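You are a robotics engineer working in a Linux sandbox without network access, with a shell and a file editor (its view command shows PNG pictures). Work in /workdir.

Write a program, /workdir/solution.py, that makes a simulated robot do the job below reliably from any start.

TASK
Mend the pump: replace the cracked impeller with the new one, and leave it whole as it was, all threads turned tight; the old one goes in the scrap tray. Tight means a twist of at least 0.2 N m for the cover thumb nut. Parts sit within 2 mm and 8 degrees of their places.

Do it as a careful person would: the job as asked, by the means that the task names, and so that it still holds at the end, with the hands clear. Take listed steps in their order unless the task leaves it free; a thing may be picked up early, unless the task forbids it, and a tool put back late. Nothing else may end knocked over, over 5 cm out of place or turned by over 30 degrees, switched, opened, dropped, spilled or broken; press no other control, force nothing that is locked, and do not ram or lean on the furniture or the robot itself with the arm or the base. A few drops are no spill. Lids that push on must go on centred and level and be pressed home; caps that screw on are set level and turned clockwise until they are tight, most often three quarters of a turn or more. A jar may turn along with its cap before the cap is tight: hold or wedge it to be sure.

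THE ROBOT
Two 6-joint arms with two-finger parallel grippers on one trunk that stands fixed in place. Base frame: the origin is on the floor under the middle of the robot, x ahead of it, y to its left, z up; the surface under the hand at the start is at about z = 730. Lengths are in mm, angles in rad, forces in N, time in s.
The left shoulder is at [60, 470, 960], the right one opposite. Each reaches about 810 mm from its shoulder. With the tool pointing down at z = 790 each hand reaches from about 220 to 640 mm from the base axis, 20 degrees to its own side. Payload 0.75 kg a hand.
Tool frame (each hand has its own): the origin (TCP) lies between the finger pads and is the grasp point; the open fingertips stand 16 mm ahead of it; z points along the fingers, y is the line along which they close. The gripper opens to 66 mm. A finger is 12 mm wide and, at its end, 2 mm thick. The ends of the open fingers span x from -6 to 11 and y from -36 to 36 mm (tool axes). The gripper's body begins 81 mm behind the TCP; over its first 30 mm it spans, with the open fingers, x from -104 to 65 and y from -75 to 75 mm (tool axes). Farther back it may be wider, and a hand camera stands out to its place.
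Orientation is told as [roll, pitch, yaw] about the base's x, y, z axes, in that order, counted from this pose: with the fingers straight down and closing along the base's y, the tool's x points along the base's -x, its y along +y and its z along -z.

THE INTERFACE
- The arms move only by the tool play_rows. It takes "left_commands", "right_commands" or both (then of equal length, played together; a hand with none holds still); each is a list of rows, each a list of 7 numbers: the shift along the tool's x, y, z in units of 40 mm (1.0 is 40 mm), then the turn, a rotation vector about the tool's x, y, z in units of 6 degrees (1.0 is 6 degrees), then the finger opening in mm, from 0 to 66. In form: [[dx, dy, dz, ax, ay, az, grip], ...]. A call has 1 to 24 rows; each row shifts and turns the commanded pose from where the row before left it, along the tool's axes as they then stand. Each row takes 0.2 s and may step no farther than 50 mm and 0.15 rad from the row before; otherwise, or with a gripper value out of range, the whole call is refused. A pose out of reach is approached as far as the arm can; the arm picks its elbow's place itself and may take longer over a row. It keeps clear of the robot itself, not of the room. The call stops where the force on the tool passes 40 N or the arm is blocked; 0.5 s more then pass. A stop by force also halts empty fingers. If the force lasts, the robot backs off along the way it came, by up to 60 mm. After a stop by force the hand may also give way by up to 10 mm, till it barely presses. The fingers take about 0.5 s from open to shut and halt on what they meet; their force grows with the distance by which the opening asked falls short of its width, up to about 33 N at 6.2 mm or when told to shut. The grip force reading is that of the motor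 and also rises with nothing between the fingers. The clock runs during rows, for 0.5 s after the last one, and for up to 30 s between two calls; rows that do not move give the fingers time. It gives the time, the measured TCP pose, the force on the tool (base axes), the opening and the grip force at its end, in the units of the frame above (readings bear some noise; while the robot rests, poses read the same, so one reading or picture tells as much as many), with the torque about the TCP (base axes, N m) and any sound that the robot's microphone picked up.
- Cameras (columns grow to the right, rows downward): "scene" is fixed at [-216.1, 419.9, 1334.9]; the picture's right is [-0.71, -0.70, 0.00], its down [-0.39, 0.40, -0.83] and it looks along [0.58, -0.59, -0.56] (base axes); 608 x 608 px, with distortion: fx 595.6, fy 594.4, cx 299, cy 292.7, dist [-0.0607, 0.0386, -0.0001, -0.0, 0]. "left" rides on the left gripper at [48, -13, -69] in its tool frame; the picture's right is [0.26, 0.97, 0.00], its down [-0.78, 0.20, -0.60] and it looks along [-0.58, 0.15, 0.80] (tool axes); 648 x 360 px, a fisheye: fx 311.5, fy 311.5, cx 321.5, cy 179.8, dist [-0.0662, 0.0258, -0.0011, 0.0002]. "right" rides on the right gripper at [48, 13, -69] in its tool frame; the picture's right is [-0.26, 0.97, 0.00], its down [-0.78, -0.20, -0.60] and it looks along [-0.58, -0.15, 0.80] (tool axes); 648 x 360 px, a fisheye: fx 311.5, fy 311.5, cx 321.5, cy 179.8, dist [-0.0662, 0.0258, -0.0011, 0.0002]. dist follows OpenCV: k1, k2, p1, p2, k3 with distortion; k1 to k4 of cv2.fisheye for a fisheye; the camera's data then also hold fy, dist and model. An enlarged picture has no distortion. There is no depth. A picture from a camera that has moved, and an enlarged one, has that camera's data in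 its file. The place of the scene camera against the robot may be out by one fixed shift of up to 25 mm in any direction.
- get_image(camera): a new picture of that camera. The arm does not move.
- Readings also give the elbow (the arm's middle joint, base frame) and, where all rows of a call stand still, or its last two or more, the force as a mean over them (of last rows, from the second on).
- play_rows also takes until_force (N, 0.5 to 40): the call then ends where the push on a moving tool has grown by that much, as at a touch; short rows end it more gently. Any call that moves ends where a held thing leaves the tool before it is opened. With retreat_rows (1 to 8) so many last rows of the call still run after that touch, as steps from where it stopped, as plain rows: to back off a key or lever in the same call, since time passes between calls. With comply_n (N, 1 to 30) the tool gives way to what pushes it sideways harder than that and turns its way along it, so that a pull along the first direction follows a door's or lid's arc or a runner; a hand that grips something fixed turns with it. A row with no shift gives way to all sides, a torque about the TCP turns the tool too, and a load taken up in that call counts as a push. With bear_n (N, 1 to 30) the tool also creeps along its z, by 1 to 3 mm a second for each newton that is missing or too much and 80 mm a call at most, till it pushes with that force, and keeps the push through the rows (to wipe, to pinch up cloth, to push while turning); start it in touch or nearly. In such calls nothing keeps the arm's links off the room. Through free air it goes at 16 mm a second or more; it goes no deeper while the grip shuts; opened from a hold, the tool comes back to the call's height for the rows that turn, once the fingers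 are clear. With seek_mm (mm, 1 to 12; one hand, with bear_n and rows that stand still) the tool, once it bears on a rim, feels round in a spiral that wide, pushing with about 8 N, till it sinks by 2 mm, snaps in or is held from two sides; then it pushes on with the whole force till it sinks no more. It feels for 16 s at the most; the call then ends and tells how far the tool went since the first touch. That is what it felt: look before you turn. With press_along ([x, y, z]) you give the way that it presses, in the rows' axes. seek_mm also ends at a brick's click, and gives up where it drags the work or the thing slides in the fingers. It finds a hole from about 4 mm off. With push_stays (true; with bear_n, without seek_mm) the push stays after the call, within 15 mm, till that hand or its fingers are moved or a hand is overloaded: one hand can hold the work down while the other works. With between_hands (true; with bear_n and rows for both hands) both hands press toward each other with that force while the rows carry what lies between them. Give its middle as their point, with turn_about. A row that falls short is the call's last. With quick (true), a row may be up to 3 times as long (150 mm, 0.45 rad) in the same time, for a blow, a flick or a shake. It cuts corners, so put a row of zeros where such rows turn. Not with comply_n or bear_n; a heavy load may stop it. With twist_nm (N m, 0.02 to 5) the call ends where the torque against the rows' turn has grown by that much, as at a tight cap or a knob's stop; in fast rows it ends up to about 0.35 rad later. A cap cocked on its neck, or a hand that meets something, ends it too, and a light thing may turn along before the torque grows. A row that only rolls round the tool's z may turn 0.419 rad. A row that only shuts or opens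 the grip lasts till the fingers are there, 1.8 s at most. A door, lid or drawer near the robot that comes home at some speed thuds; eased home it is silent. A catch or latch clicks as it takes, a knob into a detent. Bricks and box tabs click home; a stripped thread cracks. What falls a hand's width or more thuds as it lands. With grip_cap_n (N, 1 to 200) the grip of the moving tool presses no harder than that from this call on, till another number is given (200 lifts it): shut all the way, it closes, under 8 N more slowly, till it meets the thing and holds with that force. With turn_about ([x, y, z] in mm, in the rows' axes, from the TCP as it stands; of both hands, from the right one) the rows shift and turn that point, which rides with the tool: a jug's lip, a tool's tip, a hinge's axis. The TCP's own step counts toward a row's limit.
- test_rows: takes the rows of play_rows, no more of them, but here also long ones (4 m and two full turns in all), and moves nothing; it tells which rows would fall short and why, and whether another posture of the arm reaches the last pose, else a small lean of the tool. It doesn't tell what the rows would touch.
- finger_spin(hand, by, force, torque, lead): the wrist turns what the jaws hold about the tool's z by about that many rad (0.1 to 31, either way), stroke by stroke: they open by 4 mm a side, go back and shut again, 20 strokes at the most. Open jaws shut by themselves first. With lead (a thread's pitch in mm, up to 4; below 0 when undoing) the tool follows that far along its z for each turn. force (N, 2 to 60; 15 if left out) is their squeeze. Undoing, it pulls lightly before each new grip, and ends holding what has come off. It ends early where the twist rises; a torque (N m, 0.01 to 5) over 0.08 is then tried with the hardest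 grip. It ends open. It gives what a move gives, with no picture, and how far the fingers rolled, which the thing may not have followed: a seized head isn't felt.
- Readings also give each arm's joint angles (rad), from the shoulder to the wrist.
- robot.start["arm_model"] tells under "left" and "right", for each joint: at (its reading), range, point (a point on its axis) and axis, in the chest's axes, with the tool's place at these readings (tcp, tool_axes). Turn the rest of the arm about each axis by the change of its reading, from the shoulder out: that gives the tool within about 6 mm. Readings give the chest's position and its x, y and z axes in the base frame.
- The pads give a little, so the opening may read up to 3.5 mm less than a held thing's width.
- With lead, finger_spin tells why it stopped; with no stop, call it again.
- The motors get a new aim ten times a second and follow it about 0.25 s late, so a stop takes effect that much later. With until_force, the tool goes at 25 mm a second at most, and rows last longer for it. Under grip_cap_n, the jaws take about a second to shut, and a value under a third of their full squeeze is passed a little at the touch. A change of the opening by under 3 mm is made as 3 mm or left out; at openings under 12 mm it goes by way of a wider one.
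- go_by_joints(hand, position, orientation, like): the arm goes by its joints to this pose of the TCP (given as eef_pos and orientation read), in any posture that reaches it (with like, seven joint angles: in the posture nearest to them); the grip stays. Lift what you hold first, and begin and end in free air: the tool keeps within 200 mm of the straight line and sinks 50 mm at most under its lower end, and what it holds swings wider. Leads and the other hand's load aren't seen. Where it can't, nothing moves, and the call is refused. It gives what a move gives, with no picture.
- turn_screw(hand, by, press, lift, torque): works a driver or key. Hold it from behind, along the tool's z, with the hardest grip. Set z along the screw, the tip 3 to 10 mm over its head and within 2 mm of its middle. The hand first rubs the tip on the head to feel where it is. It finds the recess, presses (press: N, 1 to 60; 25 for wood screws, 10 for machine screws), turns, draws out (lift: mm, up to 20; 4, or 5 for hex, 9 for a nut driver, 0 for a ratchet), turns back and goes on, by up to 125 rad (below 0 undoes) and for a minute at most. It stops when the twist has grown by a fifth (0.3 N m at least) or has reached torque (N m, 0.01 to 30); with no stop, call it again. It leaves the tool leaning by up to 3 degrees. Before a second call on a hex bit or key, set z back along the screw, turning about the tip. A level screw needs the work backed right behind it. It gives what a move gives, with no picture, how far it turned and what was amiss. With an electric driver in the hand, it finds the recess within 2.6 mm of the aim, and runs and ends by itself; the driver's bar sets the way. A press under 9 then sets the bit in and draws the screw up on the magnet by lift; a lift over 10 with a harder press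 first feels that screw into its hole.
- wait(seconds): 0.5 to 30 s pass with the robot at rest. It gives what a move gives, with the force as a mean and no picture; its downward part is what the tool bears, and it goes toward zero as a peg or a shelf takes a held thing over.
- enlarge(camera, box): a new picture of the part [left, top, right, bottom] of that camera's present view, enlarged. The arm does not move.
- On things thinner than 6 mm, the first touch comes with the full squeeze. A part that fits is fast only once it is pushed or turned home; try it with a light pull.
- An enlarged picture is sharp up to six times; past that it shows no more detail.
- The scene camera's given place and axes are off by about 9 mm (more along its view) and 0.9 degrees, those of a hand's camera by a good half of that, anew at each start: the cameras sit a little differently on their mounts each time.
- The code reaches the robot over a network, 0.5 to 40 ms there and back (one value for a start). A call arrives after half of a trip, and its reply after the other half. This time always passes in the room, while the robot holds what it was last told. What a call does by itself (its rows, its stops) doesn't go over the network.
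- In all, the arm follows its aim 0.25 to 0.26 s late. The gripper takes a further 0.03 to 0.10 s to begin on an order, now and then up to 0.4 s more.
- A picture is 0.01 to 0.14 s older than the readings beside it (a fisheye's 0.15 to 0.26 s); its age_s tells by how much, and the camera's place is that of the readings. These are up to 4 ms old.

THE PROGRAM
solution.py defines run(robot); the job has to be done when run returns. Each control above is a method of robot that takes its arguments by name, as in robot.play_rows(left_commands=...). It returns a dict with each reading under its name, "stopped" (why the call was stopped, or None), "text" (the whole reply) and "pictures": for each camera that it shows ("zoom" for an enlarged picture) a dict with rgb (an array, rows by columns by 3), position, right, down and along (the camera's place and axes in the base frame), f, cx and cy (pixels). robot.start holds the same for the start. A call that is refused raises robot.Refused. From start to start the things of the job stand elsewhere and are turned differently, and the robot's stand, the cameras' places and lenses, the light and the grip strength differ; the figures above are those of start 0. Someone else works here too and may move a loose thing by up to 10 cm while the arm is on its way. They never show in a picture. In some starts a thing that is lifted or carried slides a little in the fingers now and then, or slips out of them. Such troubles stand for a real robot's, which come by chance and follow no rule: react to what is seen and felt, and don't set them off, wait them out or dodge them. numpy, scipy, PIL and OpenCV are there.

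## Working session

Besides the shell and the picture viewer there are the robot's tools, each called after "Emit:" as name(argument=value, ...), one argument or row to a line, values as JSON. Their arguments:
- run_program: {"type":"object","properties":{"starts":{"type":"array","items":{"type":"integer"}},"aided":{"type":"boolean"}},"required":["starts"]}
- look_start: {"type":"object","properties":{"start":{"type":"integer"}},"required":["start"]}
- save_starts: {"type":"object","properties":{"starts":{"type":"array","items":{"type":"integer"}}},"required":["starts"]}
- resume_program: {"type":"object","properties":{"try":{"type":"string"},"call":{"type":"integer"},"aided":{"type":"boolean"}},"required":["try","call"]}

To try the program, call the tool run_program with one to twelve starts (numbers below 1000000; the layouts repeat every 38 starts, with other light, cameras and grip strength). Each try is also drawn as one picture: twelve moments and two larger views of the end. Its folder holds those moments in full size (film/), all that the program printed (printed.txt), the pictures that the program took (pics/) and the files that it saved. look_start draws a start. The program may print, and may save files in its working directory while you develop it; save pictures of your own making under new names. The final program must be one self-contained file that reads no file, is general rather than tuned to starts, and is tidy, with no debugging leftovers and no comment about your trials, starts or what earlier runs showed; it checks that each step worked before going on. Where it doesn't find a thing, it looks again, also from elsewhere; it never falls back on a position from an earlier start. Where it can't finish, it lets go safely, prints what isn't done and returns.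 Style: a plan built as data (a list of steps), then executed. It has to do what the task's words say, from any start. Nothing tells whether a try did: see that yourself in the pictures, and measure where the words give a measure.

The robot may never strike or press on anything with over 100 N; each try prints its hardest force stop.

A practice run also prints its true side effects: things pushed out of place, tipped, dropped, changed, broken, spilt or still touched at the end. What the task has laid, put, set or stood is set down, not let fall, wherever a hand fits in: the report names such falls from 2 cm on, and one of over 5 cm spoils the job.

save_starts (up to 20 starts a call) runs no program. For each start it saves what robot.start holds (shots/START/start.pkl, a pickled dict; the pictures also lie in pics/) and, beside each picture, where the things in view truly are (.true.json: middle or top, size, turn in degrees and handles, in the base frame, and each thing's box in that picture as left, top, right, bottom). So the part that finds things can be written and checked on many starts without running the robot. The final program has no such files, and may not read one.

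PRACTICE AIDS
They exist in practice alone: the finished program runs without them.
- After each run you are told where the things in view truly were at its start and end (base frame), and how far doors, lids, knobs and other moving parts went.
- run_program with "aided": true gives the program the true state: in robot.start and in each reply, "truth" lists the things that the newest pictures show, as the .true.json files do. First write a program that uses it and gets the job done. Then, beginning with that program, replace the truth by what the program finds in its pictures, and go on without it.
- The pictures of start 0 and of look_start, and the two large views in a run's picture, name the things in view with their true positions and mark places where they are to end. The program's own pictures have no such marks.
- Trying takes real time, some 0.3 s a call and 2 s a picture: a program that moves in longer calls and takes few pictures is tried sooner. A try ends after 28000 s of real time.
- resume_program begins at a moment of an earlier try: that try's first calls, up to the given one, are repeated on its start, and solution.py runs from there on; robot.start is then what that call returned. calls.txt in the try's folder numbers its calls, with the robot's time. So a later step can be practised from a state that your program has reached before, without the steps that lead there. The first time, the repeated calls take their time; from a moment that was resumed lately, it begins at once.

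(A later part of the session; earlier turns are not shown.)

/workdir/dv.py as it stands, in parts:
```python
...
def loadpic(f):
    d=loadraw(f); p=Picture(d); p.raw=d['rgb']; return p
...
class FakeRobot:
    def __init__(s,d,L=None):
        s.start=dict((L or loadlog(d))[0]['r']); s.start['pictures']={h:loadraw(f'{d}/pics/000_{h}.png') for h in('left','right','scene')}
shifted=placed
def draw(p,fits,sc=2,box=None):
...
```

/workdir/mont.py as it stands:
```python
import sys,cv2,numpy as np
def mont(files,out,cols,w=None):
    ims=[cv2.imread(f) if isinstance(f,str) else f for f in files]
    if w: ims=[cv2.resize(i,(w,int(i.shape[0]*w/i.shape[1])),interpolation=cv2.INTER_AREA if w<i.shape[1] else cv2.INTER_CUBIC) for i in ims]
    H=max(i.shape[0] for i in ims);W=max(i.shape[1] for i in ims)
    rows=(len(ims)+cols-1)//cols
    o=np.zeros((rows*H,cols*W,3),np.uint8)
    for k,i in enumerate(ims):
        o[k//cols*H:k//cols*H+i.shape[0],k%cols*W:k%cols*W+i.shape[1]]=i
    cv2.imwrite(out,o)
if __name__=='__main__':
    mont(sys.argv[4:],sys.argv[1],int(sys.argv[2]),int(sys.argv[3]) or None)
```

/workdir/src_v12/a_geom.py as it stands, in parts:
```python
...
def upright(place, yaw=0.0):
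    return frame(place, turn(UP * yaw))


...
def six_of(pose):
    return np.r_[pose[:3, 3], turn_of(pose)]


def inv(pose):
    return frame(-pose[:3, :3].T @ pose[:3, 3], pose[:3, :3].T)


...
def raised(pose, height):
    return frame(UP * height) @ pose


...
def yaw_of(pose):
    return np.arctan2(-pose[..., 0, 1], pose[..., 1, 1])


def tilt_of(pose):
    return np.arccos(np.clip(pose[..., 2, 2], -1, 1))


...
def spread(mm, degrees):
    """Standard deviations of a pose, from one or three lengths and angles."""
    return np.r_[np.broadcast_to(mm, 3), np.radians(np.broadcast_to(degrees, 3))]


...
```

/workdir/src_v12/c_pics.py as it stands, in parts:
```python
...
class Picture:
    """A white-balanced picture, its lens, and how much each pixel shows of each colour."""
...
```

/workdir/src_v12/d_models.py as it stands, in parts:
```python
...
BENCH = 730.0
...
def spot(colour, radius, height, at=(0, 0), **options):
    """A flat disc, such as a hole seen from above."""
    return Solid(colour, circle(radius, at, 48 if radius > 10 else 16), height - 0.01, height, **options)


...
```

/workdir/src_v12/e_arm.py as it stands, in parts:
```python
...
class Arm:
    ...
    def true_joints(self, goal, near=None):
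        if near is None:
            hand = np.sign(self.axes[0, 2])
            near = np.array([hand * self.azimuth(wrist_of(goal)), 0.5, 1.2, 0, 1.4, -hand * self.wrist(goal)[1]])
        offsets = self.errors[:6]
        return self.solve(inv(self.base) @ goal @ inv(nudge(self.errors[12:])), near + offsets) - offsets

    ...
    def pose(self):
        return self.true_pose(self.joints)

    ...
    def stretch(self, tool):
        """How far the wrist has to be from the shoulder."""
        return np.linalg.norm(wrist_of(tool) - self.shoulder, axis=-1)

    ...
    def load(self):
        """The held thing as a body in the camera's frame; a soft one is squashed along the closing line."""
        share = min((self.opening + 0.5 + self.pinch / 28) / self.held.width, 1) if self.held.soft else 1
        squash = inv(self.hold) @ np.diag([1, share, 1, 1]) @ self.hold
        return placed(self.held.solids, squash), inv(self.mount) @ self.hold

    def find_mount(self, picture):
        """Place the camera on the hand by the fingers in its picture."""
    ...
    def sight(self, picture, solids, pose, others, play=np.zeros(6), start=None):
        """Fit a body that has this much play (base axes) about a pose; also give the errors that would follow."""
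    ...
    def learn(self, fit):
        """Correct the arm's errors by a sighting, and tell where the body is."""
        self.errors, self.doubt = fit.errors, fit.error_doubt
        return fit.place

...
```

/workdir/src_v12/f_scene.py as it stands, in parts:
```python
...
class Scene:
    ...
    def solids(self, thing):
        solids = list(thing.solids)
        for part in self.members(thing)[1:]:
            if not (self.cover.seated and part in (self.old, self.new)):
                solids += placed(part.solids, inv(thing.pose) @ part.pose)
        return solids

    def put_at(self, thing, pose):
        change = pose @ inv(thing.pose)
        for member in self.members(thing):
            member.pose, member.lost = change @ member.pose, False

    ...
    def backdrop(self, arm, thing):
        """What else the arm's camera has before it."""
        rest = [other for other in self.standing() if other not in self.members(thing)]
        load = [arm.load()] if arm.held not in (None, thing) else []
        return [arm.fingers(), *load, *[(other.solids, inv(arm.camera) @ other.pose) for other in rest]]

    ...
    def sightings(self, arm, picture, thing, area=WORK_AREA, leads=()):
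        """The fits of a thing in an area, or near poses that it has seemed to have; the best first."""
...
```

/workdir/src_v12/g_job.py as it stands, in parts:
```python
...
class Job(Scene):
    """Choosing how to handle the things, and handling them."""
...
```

View /workdir/v/m1.png

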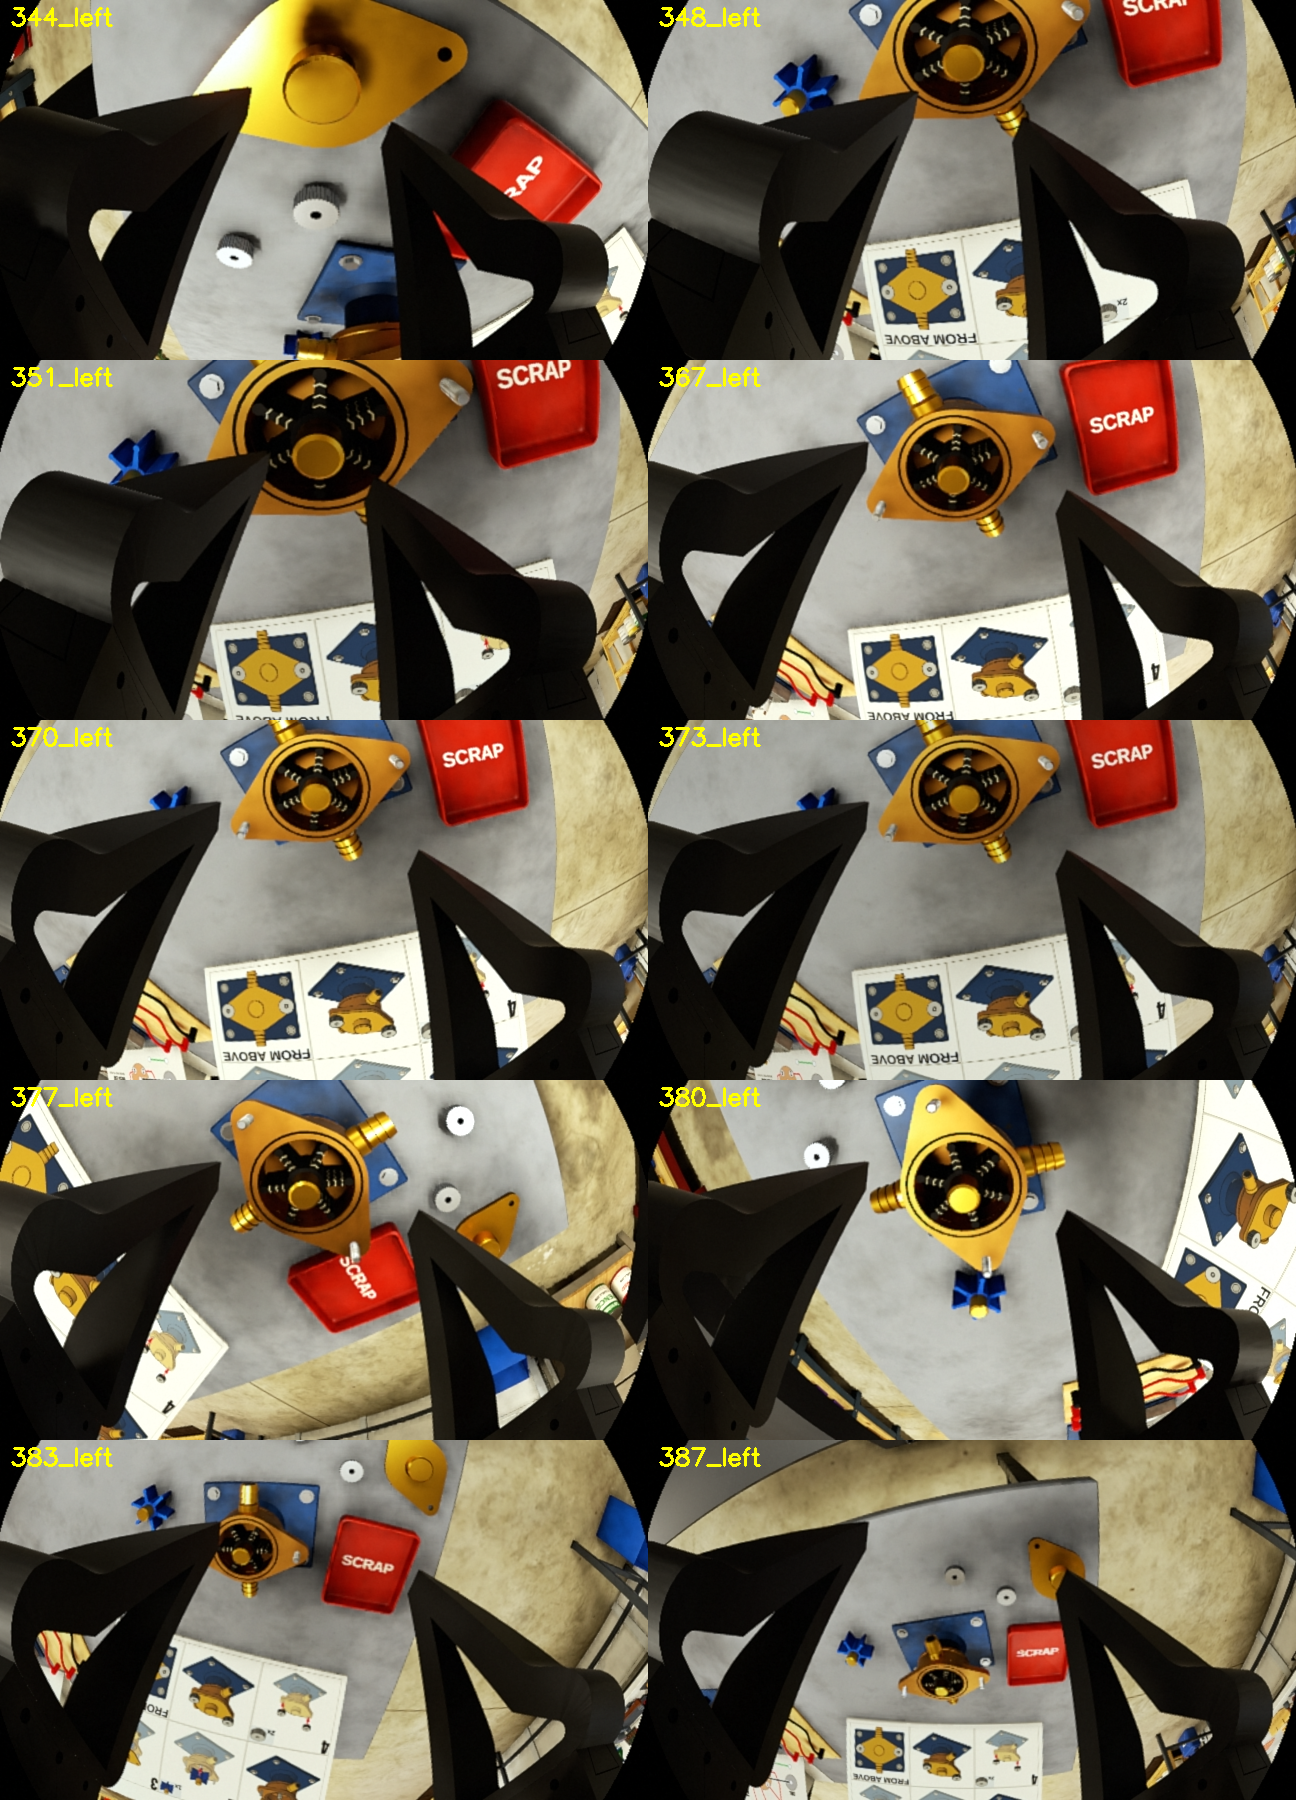

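```bash
cd /workdir && ls runs/048_start124/pics/*.png | xargs -n1 basename | tr '\n' ' '; python - <<'EOF'
import cv2,numpy as np,glob,os
fs=sorted(glob.glob('runs/048_start124/pics/*.png'))
fs=[f for f in fs if 150<int(os.path.basename(f)[:3])<300][:30]
ims=[cv2.putText(cv2.resize(cv2.imread(f),(432,240),interpolation=cv2.INTER_AREA),os.path.basename(f)[:-4],(10,25),0,.7,(0,255,255),2) for f in fs]
cv2.imwrite('v/m2.png',np.vstack([np.hstack(ims[i:i+3]) for i in range(0,len(ims)//3*3,3)]))
EOF
```

```text
000_left.png 000_right.png 000_scene.png 005_left.png 009_left.png 013_left.png 018_right.png 022_right.png 028_left.png 031_left.png 092_left.png 097_left.png 104_left.png 110_right.png 113_right.png 182_right.png 186_right.png 193_right.png 197_right.png 200_right.png 217_left.png 220_left.png 223_left.png 226_left.png 230_left.png 233_left.png 236_left.png 240_left.png 244_right.png 248_left.png 253_right.png 257_left.png 260_left.png 265_right.png 268_right.png 272_left.png 278_left.png 281_left.png 284_left.png 287_left.png 291_left.png 295_right.png 299_left.png 303_left.png 307_right.png 311_left.png 315_right.png 320_left.png 323_left.png 326_left.png 330_right.png 334_right.png 340_left.png 343_left.png 346_left.png 350_left.png 353_left.png 356_left.png 359_left.png 362_left.png 370_left.png 375_left.png 381_left.png 385_left.png 388_left.png 396_left.png 400_left.png 404_left.png 410_left.png 416_right.png 420_right.png 432_right.png 437_right.png 454_right.png 459_right.png 462_right.png 471_right.png 475_right.png 481_right.png 492_right.png 497_left.png 500_left.png 507_left.png 512_left.png 524_left.png 538_left.png 541_left.png 545_left.png 596_left.png 602_right.png 605_right.png 617_right.png 621_right.png 630_right.png 646_right.png 649_right.png 652_right.png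 710_right.png 
```

Emit:
save_starts(
  starts=[122,124],
)

```text
shots/122: start.pkl, pics/000_scene.true.json, pics/000_right.true.json, pics/000_left.true.json
shots/124: start.pkl, pics/000_scene.true.json, pics/000_right.true.json, pics/000_left.true.json
```

View /workdir/v/m2.png

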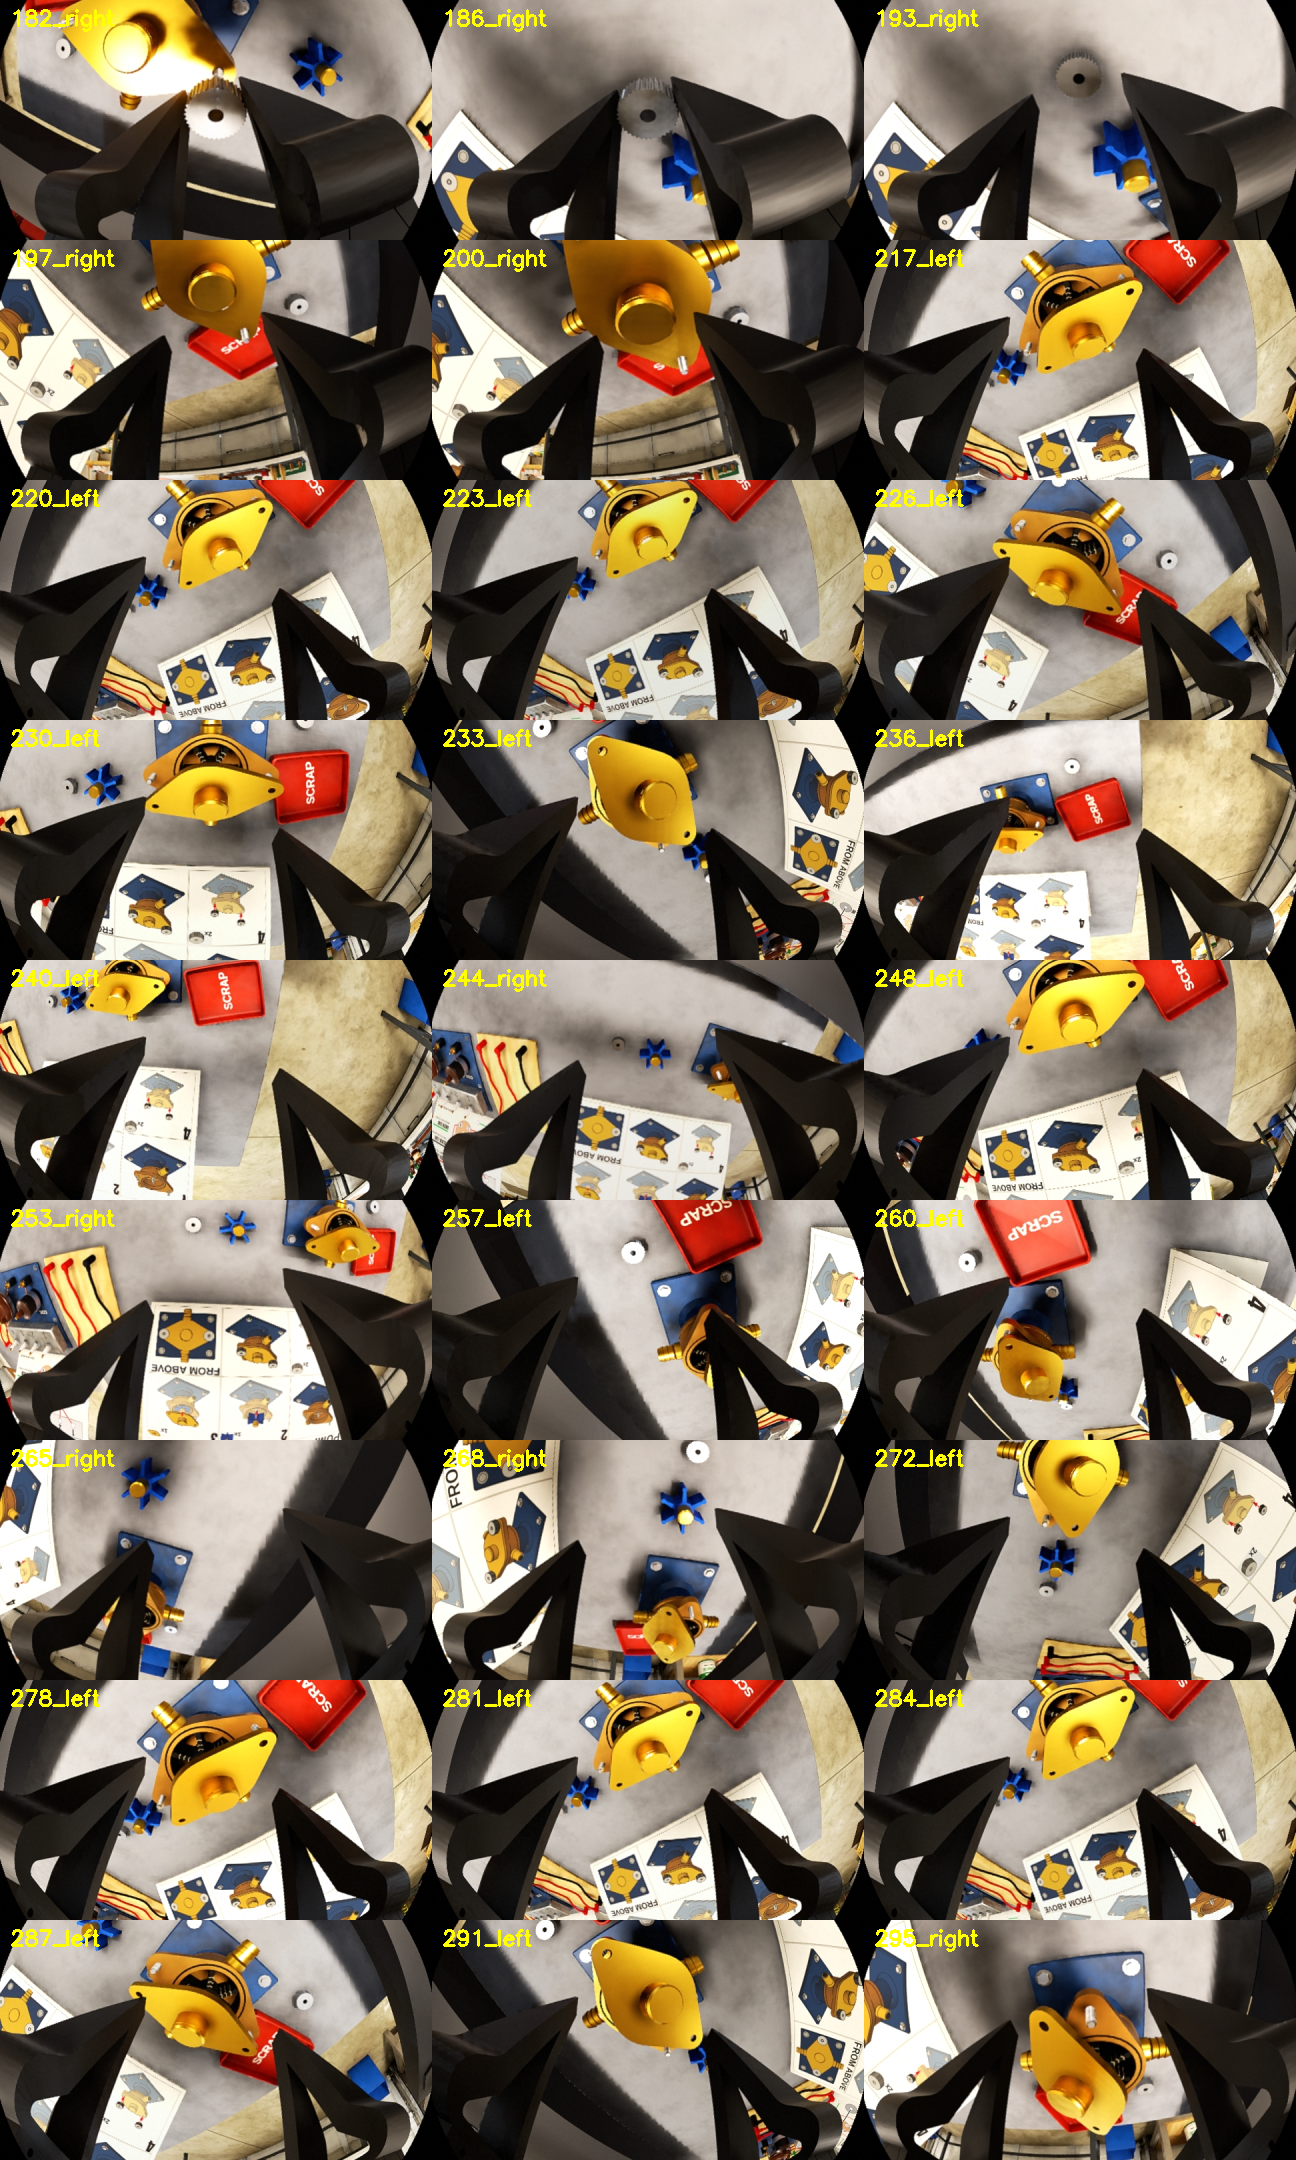

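```bash
cd /workdir && cat > rp.py <<'EOF'
# rebuild a job's state from the pictures of a run without a log
from dv import *
import dv,os
class R0:
    Refused=KeyError
    def __init__(s,st): s.start=st
def rebuild(start,pumpxy):
    st=pickle.load(open(f'shots/{start}/start.pkl','rb')); job=Job(R0(st))
    for a in job.arms:
        a.nominal=a.mount.copy(); a.find_mount(Picture(st['pictures'][a.name]))
    return job
def goto(job,run,name,opening=66):
    p=loadpic(f'runs/{run}/pics/{name}.png'); a=job.arms['right' in name]
    a.reading=a.command=p.pose@inv(a.nominal); e=a.errors; a.errors=np.zeros(18); a.joints=a.true_joints(a.reading); a.errors=e; a.opening=a.grip=opening
    gone = six_of(inv(a.seen_from) @ a.reading)
    kept = np.exp(-(np.linalg.norm(gone[:3]) + 100 * np.linalg.norm(gone[3:]) + 10) / 150)
    fade = np.r_[np.ones(12), np.full(6, kept)]
    a.seen_from, a.errors = a.reading, a.errors * fade
    a.doubt = a.doubt * np.outer(fade, fade) + np.diag(np.r_[np.zeros(12), spread(0.7, 0.25) ** 2] * (1 - fade ** 2))
    if not job.pump.lost:
        fit=a.sight(p,job.solids(job.pump),job.pump.pose,job.backdrop(a,job.pump)); p.has_pump=fit.sure; p.pumpfit=fit
        if fit.sure: a.learn(fit)
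    return a,p
def names(run): return [os.path.basename(f)[:-4] for f in sorted(glob.glob(f'runs/{run}/pics/*.png'))]
def survey(job,run):
    N=[n for n in names(run) if not n.startswith('000')][:5]
    a,p=goto(job,run,N[0]); assert job.spot(a,p,job.pump); job.put_at(job.pump,upright((*job.pump.pose[:2,3],BENCH)))
    for n in N[1:]:
        a,p=goto(job,run,n)
        for t in(job.new,job.tray):
            if t.lost: job.spot(a,p,t,least=.75)
def ptxt(P): return f"({P[0,3]:.1f},{P[1,3]:.1f},{P[2,3]:.1f} y{np.degrees(yaw_of(P)):.0f} t{np.degrees(tilt_of(P)):.1f})"
EOF
cat > t53.py <<'EOF'
from rp import *
run='048_start122'; job=rebuild(122,None); survey(job,run); print(job.pump.pose[:3,3])
for t in(job.cover,*job.nuts,job.old): t.seated=False; t.lost=True; t.handled=True
ims=[]
for n in names(run):
    if int(n[:3])<367: continue
    a,p=goto(job,run,n); F=job.sightings(a,p,job.old)
    print(n,a.reading[:3,3].round(),a.joints.round(2),'st',round(float(a.stretch(a.pose))),'pump',p.has_pump,[(ptxt(f.place),round(f.support,2),round(f.seen)) for f in F[:3]],flush=True)
    if F and len(ims)<4: ims.append(draw(p,F[:1]))
mont(ims,'v/m3.png',2,900)
EOF
python t53.py
```

```text
[497.92  94.27 730.  ]
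367_left [477. 114. 909.] [ 0.73  0.76  0.9  -0.05  1.48  0.09] st 569 pump True [('(496.1,95.4,788.8 y-0 t0.4)', np.float64(0.63), 134), ('(496.0,95.4,789.2 y-0 t0.4)', np.float64(0.62), 135), ('(470.8,64.3,755.4 y28 t90.4)', np.float64(0.85), 57)]
370_left [490. 100. 929.] [ 0.73  0.85  0.67 -0.06  1.61  0.09] st 589 pump True [('(497.6,94.6,784.9 y-0 t0.5)', np.float64(0.58), 170), ('(495.9,95.5,792.6 y-0 t0.4)', np.float64(0.56), 165)]
373_left [490. 100. 927.] [ 0.73  0.86  0.66 -0.06  1.62  0.08] st 590 pump True [('(497.3,94.7,786.4 y-0 t0.1)', np.float64(0.63), 164), ('(496.7,95.0,789.0 y-0 t0.2)', np.float64(0.59), 163)]
377_left [477.  75. 909.] [ 0.78  0.91  0.63 -0.06  1.6   1.53] st 592 pump True [('(496.4,92.4,789.2 y-0 t0.5)', np.float64(0.68), 154), ('(496.5,92.5,788.8 y-0 t0.5)', np.float64(0.66), 155), ('(495.7,91.5,792.3 y-0 t0.6)', np.float64(0.63), 155)]
380_left [512. 120. 905.] [ 0.68  0.89  0.67 -0.05  1.58 -1.36] st 589 pump True []
383_left [ 415.  165. 1014.] [ 0.73  0.37  1.22 -0.05  1.54  0.64] st 529 pump True [('(499.1,96.4,782.3 y7 t3.1)', np.float64(0.56), 75), ('(494.2,99.8,793.8 y8 t4.9)', np.float64(0.49), 85)]
387_left [ 240.  180. 1013.] [ 1.05 -0.05  1.79 -0.06  1.4   0.68] st 424 pump True []
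391_right [ 413. -141. 1004.] [ 0.76  0.46  1.1  -0.03  1.6   0.52] st 545 pump True [('(469.7,-47.6,730.0 y37 t0.0)', np.float64(0.88), 98), ('(491.4,87.6,796.0 y35 t0.0)', np.float64(0.52), 34)]
394_right [467. -56. 861.] [ 0.8   1.    0.62 -0.02  1.55  0.2 ] st 593 pump True []
397_right [ 244. -151. 1008.] [ 1.06  0.04  1.7  -0.03  1.4   0.52] st 444 pump True [('(500.0,95.9,782.0 y33 t0.0)', np.float64(0.68), 39)]
402_left [478. 179. 896.] [ 0.63  0.6   1.24 -0.05  1.3  -1.15] st 526 pump True [('(277.5,139.6,761.3 y106 t89.7)', np.float64(0.63), 103), ('(495.2,100.1,789.1 y-12 t3.1)', np.float64(0.51), 91), ('(497.6,100.0,788.9 y34 t1.5)', np.float64(0.49), 84)]
405_left [273. 176. 859.] [ 0.97  0.22  1.99 -0.06  0.93 -0.52] st 379 pump True []
408_left [304. 176. 899.] [ 0.91  0.2   1.88 -0.07  1.06 -1.16] st 405 pump True [('(254.0,194.2,773.0 y91 t89.0)', np.float64(0.8), 118), ('(493.7,96.8,789.5 y29 t5.4)', np.float64(0.48), 74), ('(497.7,96.1,784.0 y19 t2.8)', np.float64(0.5), 66)]
412_left [261. 234. 875.] [ 0.9   0.04  2.19 -0.07  0.91 -0.51] st 330 pump False []
416_right [ 476. -147.  892.] [ 0.67  0.69  1.09 -0.03  1.38 -1.27] st 547 pump True [('(223.0,-112.8,769.7 y-103 t89.2)', np.float64(0.61), 118), ('(165.8,-215.0,755.4 y88 t90.0)', np.float64(0.73), 72), ('(496.7,91.3,782.6 y22 t3.4)', np.float64(0.69), 48)]
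419_right [ 223. -152.  862.] [ 1.11  0.21  2.   -0.04  0.95 -0.63] st 376 pump False []
```

```bash
cd /workdir && cat > t54.py <<'EOF'
from rp import *
run='048_start124'; job=rebuild(124,None); survey(job,run); print(job.pump.pose[:3,3])
for t in(job.cover,*job.nuts): t.seated=False; t.lost=True; t.handled=True
job.cover.pose=raised(job.cover.pose,40)
ims=[]
for n in names(run):
    if not 217<=int(n[:3])<=362: continue
    a,p=goto(job,run,n,46 if int(n[:3])>=359 else 66); t0=time.time(); F=job.sightings(a,p,job.cover)
    print(n,'pump',p.has_pump,[(ptxt(f.place),float(round(f.support,2)),round(f.seen)) for f in F[:3]],round(time.time()-t0,1),flush=True)
    if F and len(ims)<6: ims.append(draw(p,F[:1]))
mont(ims,'v/m4.png',2,900)
EOF
python t54.py
```

```text
[352.29  55.21 730.  ]
217_left pump False [('(351.0,60.0,827.3 y-1 t6.7)', 0.55, 224), ('(351.9,57.4,840.0 y5 t17.2)', 0.5, 232), ('(362.5,53.8,812.6 y-1 t0.6)', 0.52, 172)] 2.1
220_left pump False [('(350.4,59.3,829.2 y-0 t15.6)', 0.54, 217), ('(362.0,54.3,813.9 y0 t4.4)', 0.53, 155), ('(353.2,56.9,829.3 y-5 t17.7)', 0.48, 182)] 2.1
223_left pump False [('(351.4,59.2,832.0 y-0 t16.0)', 0.53, 233), ('(351.4,58.7,831.1 y0 t16.4)', 0.51, 233), ('(351.4,58.9,831.7 y-0 t16.3)', 0.51, 235)] 1.6
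226_left pump True [('(352.7,55.3,818.4 y-1 t9.8)', 0.58, 197), ('(352.6,55.1,822.0 y-1 t5.5)', 0.54, 222), ('(352.8,55.3,818.2 y-1 t10.2)', 0.57, 194)] 2.5
230_left pump False [('(351.3,55.4,810.0 y-0 t0.0)', 0.59, 241), ('(349.3,55.0,835.0 y0 t1.4)', 0.52, 298), ('(359.3,50.5,828.4 y22 t22.2)', 0.61, 183)] 2.1
233_left pump False [('(366.4,57.1,822.3 y12 t23.1)', 0.66, 235), ('(356.7,56.8,822.7 y-3 t13.7)', 0.52, 207), ('(363.2,56.7,830.0 y3 t9.6)', 0.47, 228)] 2.0
236_left pump True [('(358.3,60.1,818.0 y14 t0.0)', 0.6, 63), ('(352.8,62.1,826.7 y12 t0.8)', 0.6, 63), ('(352.6,61.9,827.0 y12 t1.5)', 0.59, 62)] 1.3
240_left pump False [('(359.5,62.1,829.1 y14 t17.8)', 0.65, 114), ('(360.4,60.2,823.0 y14 t14.9)', 0.61, 112), ('(356.3,54.9,825.1 y-1 t6.5)', 0.56, 120)] 2.0
244_right pump True [('(366.0,51.1,811.9 y-17 t3.4)', 0.64, 45), ('(361.5,47.3,818.3 y-16 t2.5)', 0.59, 50), ('(366.1,49.9,810.0 y-18 t0.0)', 0.6, 45)] 1.5
248_left pump False [('(356.3,60.0,827.2 y1 t6.8)', 0.5, 216), ('(354.1,57.6,831.1 y1 t2.9)', 0.45, 222), ('(393.6,9.2,730.0 y18 t0.0)', 0.6, 68)] 2.2
253_right pump False [('(355.0,48.4,826.3 y-4 t6.8)', 0.54, 120), ('(355.0,49.5,825.0 y-4 t7.8)', 0.53, 116), ('(351.7,40.9,839.5 y-4 t0.9)', 0.46, 132)] 1.8
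257_left pump True [] 1.2
260_left pump False [('(365.2,59.6,810.0 y14 t0.0)', 0.49, 92)] 1.3
265_right pump True [] 1.1
268_right pump False [('(369.5,34.5,810.0 y87 t0.0)', 0.45, 97)] 1.3
272_left pump False [('(360.3,54.1,823.7 y20 t9.2)', 0.66, 112), ('(358.6,61.6,833.3 y18 t5.2)', 0.62, 118), ('(358.8,61.3,832.6 y18 t4.5)', 0.62, 117)] 1.9
278_left pump False [('(350.4,63.2,828.2 y-0 t11.8)', 0.56, 266), ('(354.3,57.5,826.0 y-1 t0.0)', 0.58, 223), ('(360.0,57.2,817.7 y1 t3.6)', 0.56, 169)] 2.2
281_left pump False [('(351.9,56.4,809.9 y-0 t0.0)', 0.62, 192), ('(350.6,61.7,830.8 y-0 t14.5)', 0.57, 220), ('(360.8,60.8,828.8 y13 t21.4)', 0.62, 169)] 1.9
284_left pump False [('(351.6,59.0,831.1 y0 t18.7)', 0.53, 207), ('(351.7,58.9,830.7 y-0 t18.5)', 0.53, 207), ('(352.7,59.0,829.5 y-1 t10.6)', 0.51, 191)] 1.9
287_left pump True [('(352.5,55.3,821.8 y-1 t5.4)', 0.54, 220), ('(350.1,49.7,827.1 y-0 t11.5)', 0.48, 257), ('(352.6,55.8,818.7 y-1 t8.0)', 0.53, 195)] 2.3
291_left pump False [('(367.4,57.1,823.0 y12 t23.7)', 0.69, 237), ('(363.6,57.4,831.1 y1 t13.3)', 0.47, 229), ('(359.8,-9.5,730.0 y15 t0.0)', 0.58, 57)] 1.8
295_right pump False [('(385.6,60.4,741.7 y-42 t15.8)', 0.76, 47)] 1.8
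299_left pump True [('(354.1,60.4,824.6 y11 t2.7)', 0.64, 62), ('(350.3,61.9,828.7 y10 t4.6)', 0.58, 72), ('(347.1,64.0,833.6 y11 t3.2)', 0.58, 70)] 1.5
303_left pump False [('(359.7,62.6,830.4 y15 t16.7)', 0.65, 117), ('(361.1,60.2,823.6 y14 t14.8)', 0.65, 113), ('(361.1,60.2,823.8 y14 t14.7)', 0.65, 113)] 2.1
307_right pump True [('(365.6,50.2,812.9 y-17 t2.4)', 0.68, 45), ('(361.6,48.0,818.5 y-16 t2.9)', 0.65, 49), ('(366.2,51.7,812.2 y-16 t3.7)', 0.64, 44)] 1.4
311_left pump False [('(357.1,57.4,824.2 y-5 t11.3)', 0.49, 193), ('(356.8,59.2,822.9 y2 t2.4)', 0.46, 191), ('(394.5,11.8,730.0 y18 t0.0)', 0.59, 69)] 2.1
315_right pump False [('(354.1,44.2,832.0 y-5 t5.7)', 0.5, 121), ('(355.1,49.0,825.4 y-4 t9.0)', 0.51, 111), ('(356.5,53.7,822.4 y-3 t5.8)', 0.51, 110)] 1.7
320_left pump True [] 1.1
323_left pump False [('(365.9,60.0,810.0 y15 t0.0)', 0.49, 89)] 1.2
326_left pump False [('(352.3,57.6,810.0 y0 t0.0)', 0.6, 192), ('(354.2,61.4,818.0 y-0 t0.0)', 0.57, 212), ('(355.7,64.0,826.0 y-0 t0.0)', 0.54, 213)] 1.7
330_right pump True [] 1.0
334_right pump True [] 0.9
340_left pump False [('(350.1,62.9,828.8 y1 t12.8)', 0.61, 264), ('(351.3,62.1,837.3 y3 t11.4)', 0.58, 243), ('(358.9,58.2,818.8 y-0 t3.3)', 0.54, 174)] 2.1
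343_left pump False [('(362.1,59.8,829.5 y13 t24.9)', 0.66, 169), ('(364.0,60.8,823.5 y10 t23.7)', 0.66, 157), ('(350.8,60.2,829.3 y-0 t16.1)', 0.55, 223)] 2.0
346_left pump False [('(352.2,56.5,809.9 y0 t0.0)', 0.64, 193), ('(352.0,60.5,833.1 y1 t10.4)', 0.56, 241), ('(362.1,59.9,830.3 y13 t24.2)', 0.62, 169)] 2.5
350_left pump True [('(348.5,46.7,836.3 y-0 t2.3)', 0.5, 277), ('(350.2,49.6,827.8 y-0 t9.6)', 0.48, 260), ('(352.8,55.6,818.7 y-1 t8.6)', 0.56, 193)] 2.8
353_left pump False [('(353.9,56.5,814.1 y-1 t9.7)', 0.5, 201), ('(363.8,56.4,829.4 y3 t8.3)', 0.46, 231)] 2.3
356_left pump False [('(381.0,-25.1,730.0 y13 t0.0)', 0.48, 76)] 1.9
359_left pump False [('(357.0,59.0,834.7 y2 t15.5)', 0.48, 295), ('(354.9,60.3,825.0 y-2 t18.0)', 0.5, 240), ('(356.3,58.5,828.5 y1 t5.8)', 0.46, 256)] 2.3
362_left pump False [('(392.1,-3.8,730.0 y-41 t0.0)', 0.55, 56)] 2.2
```

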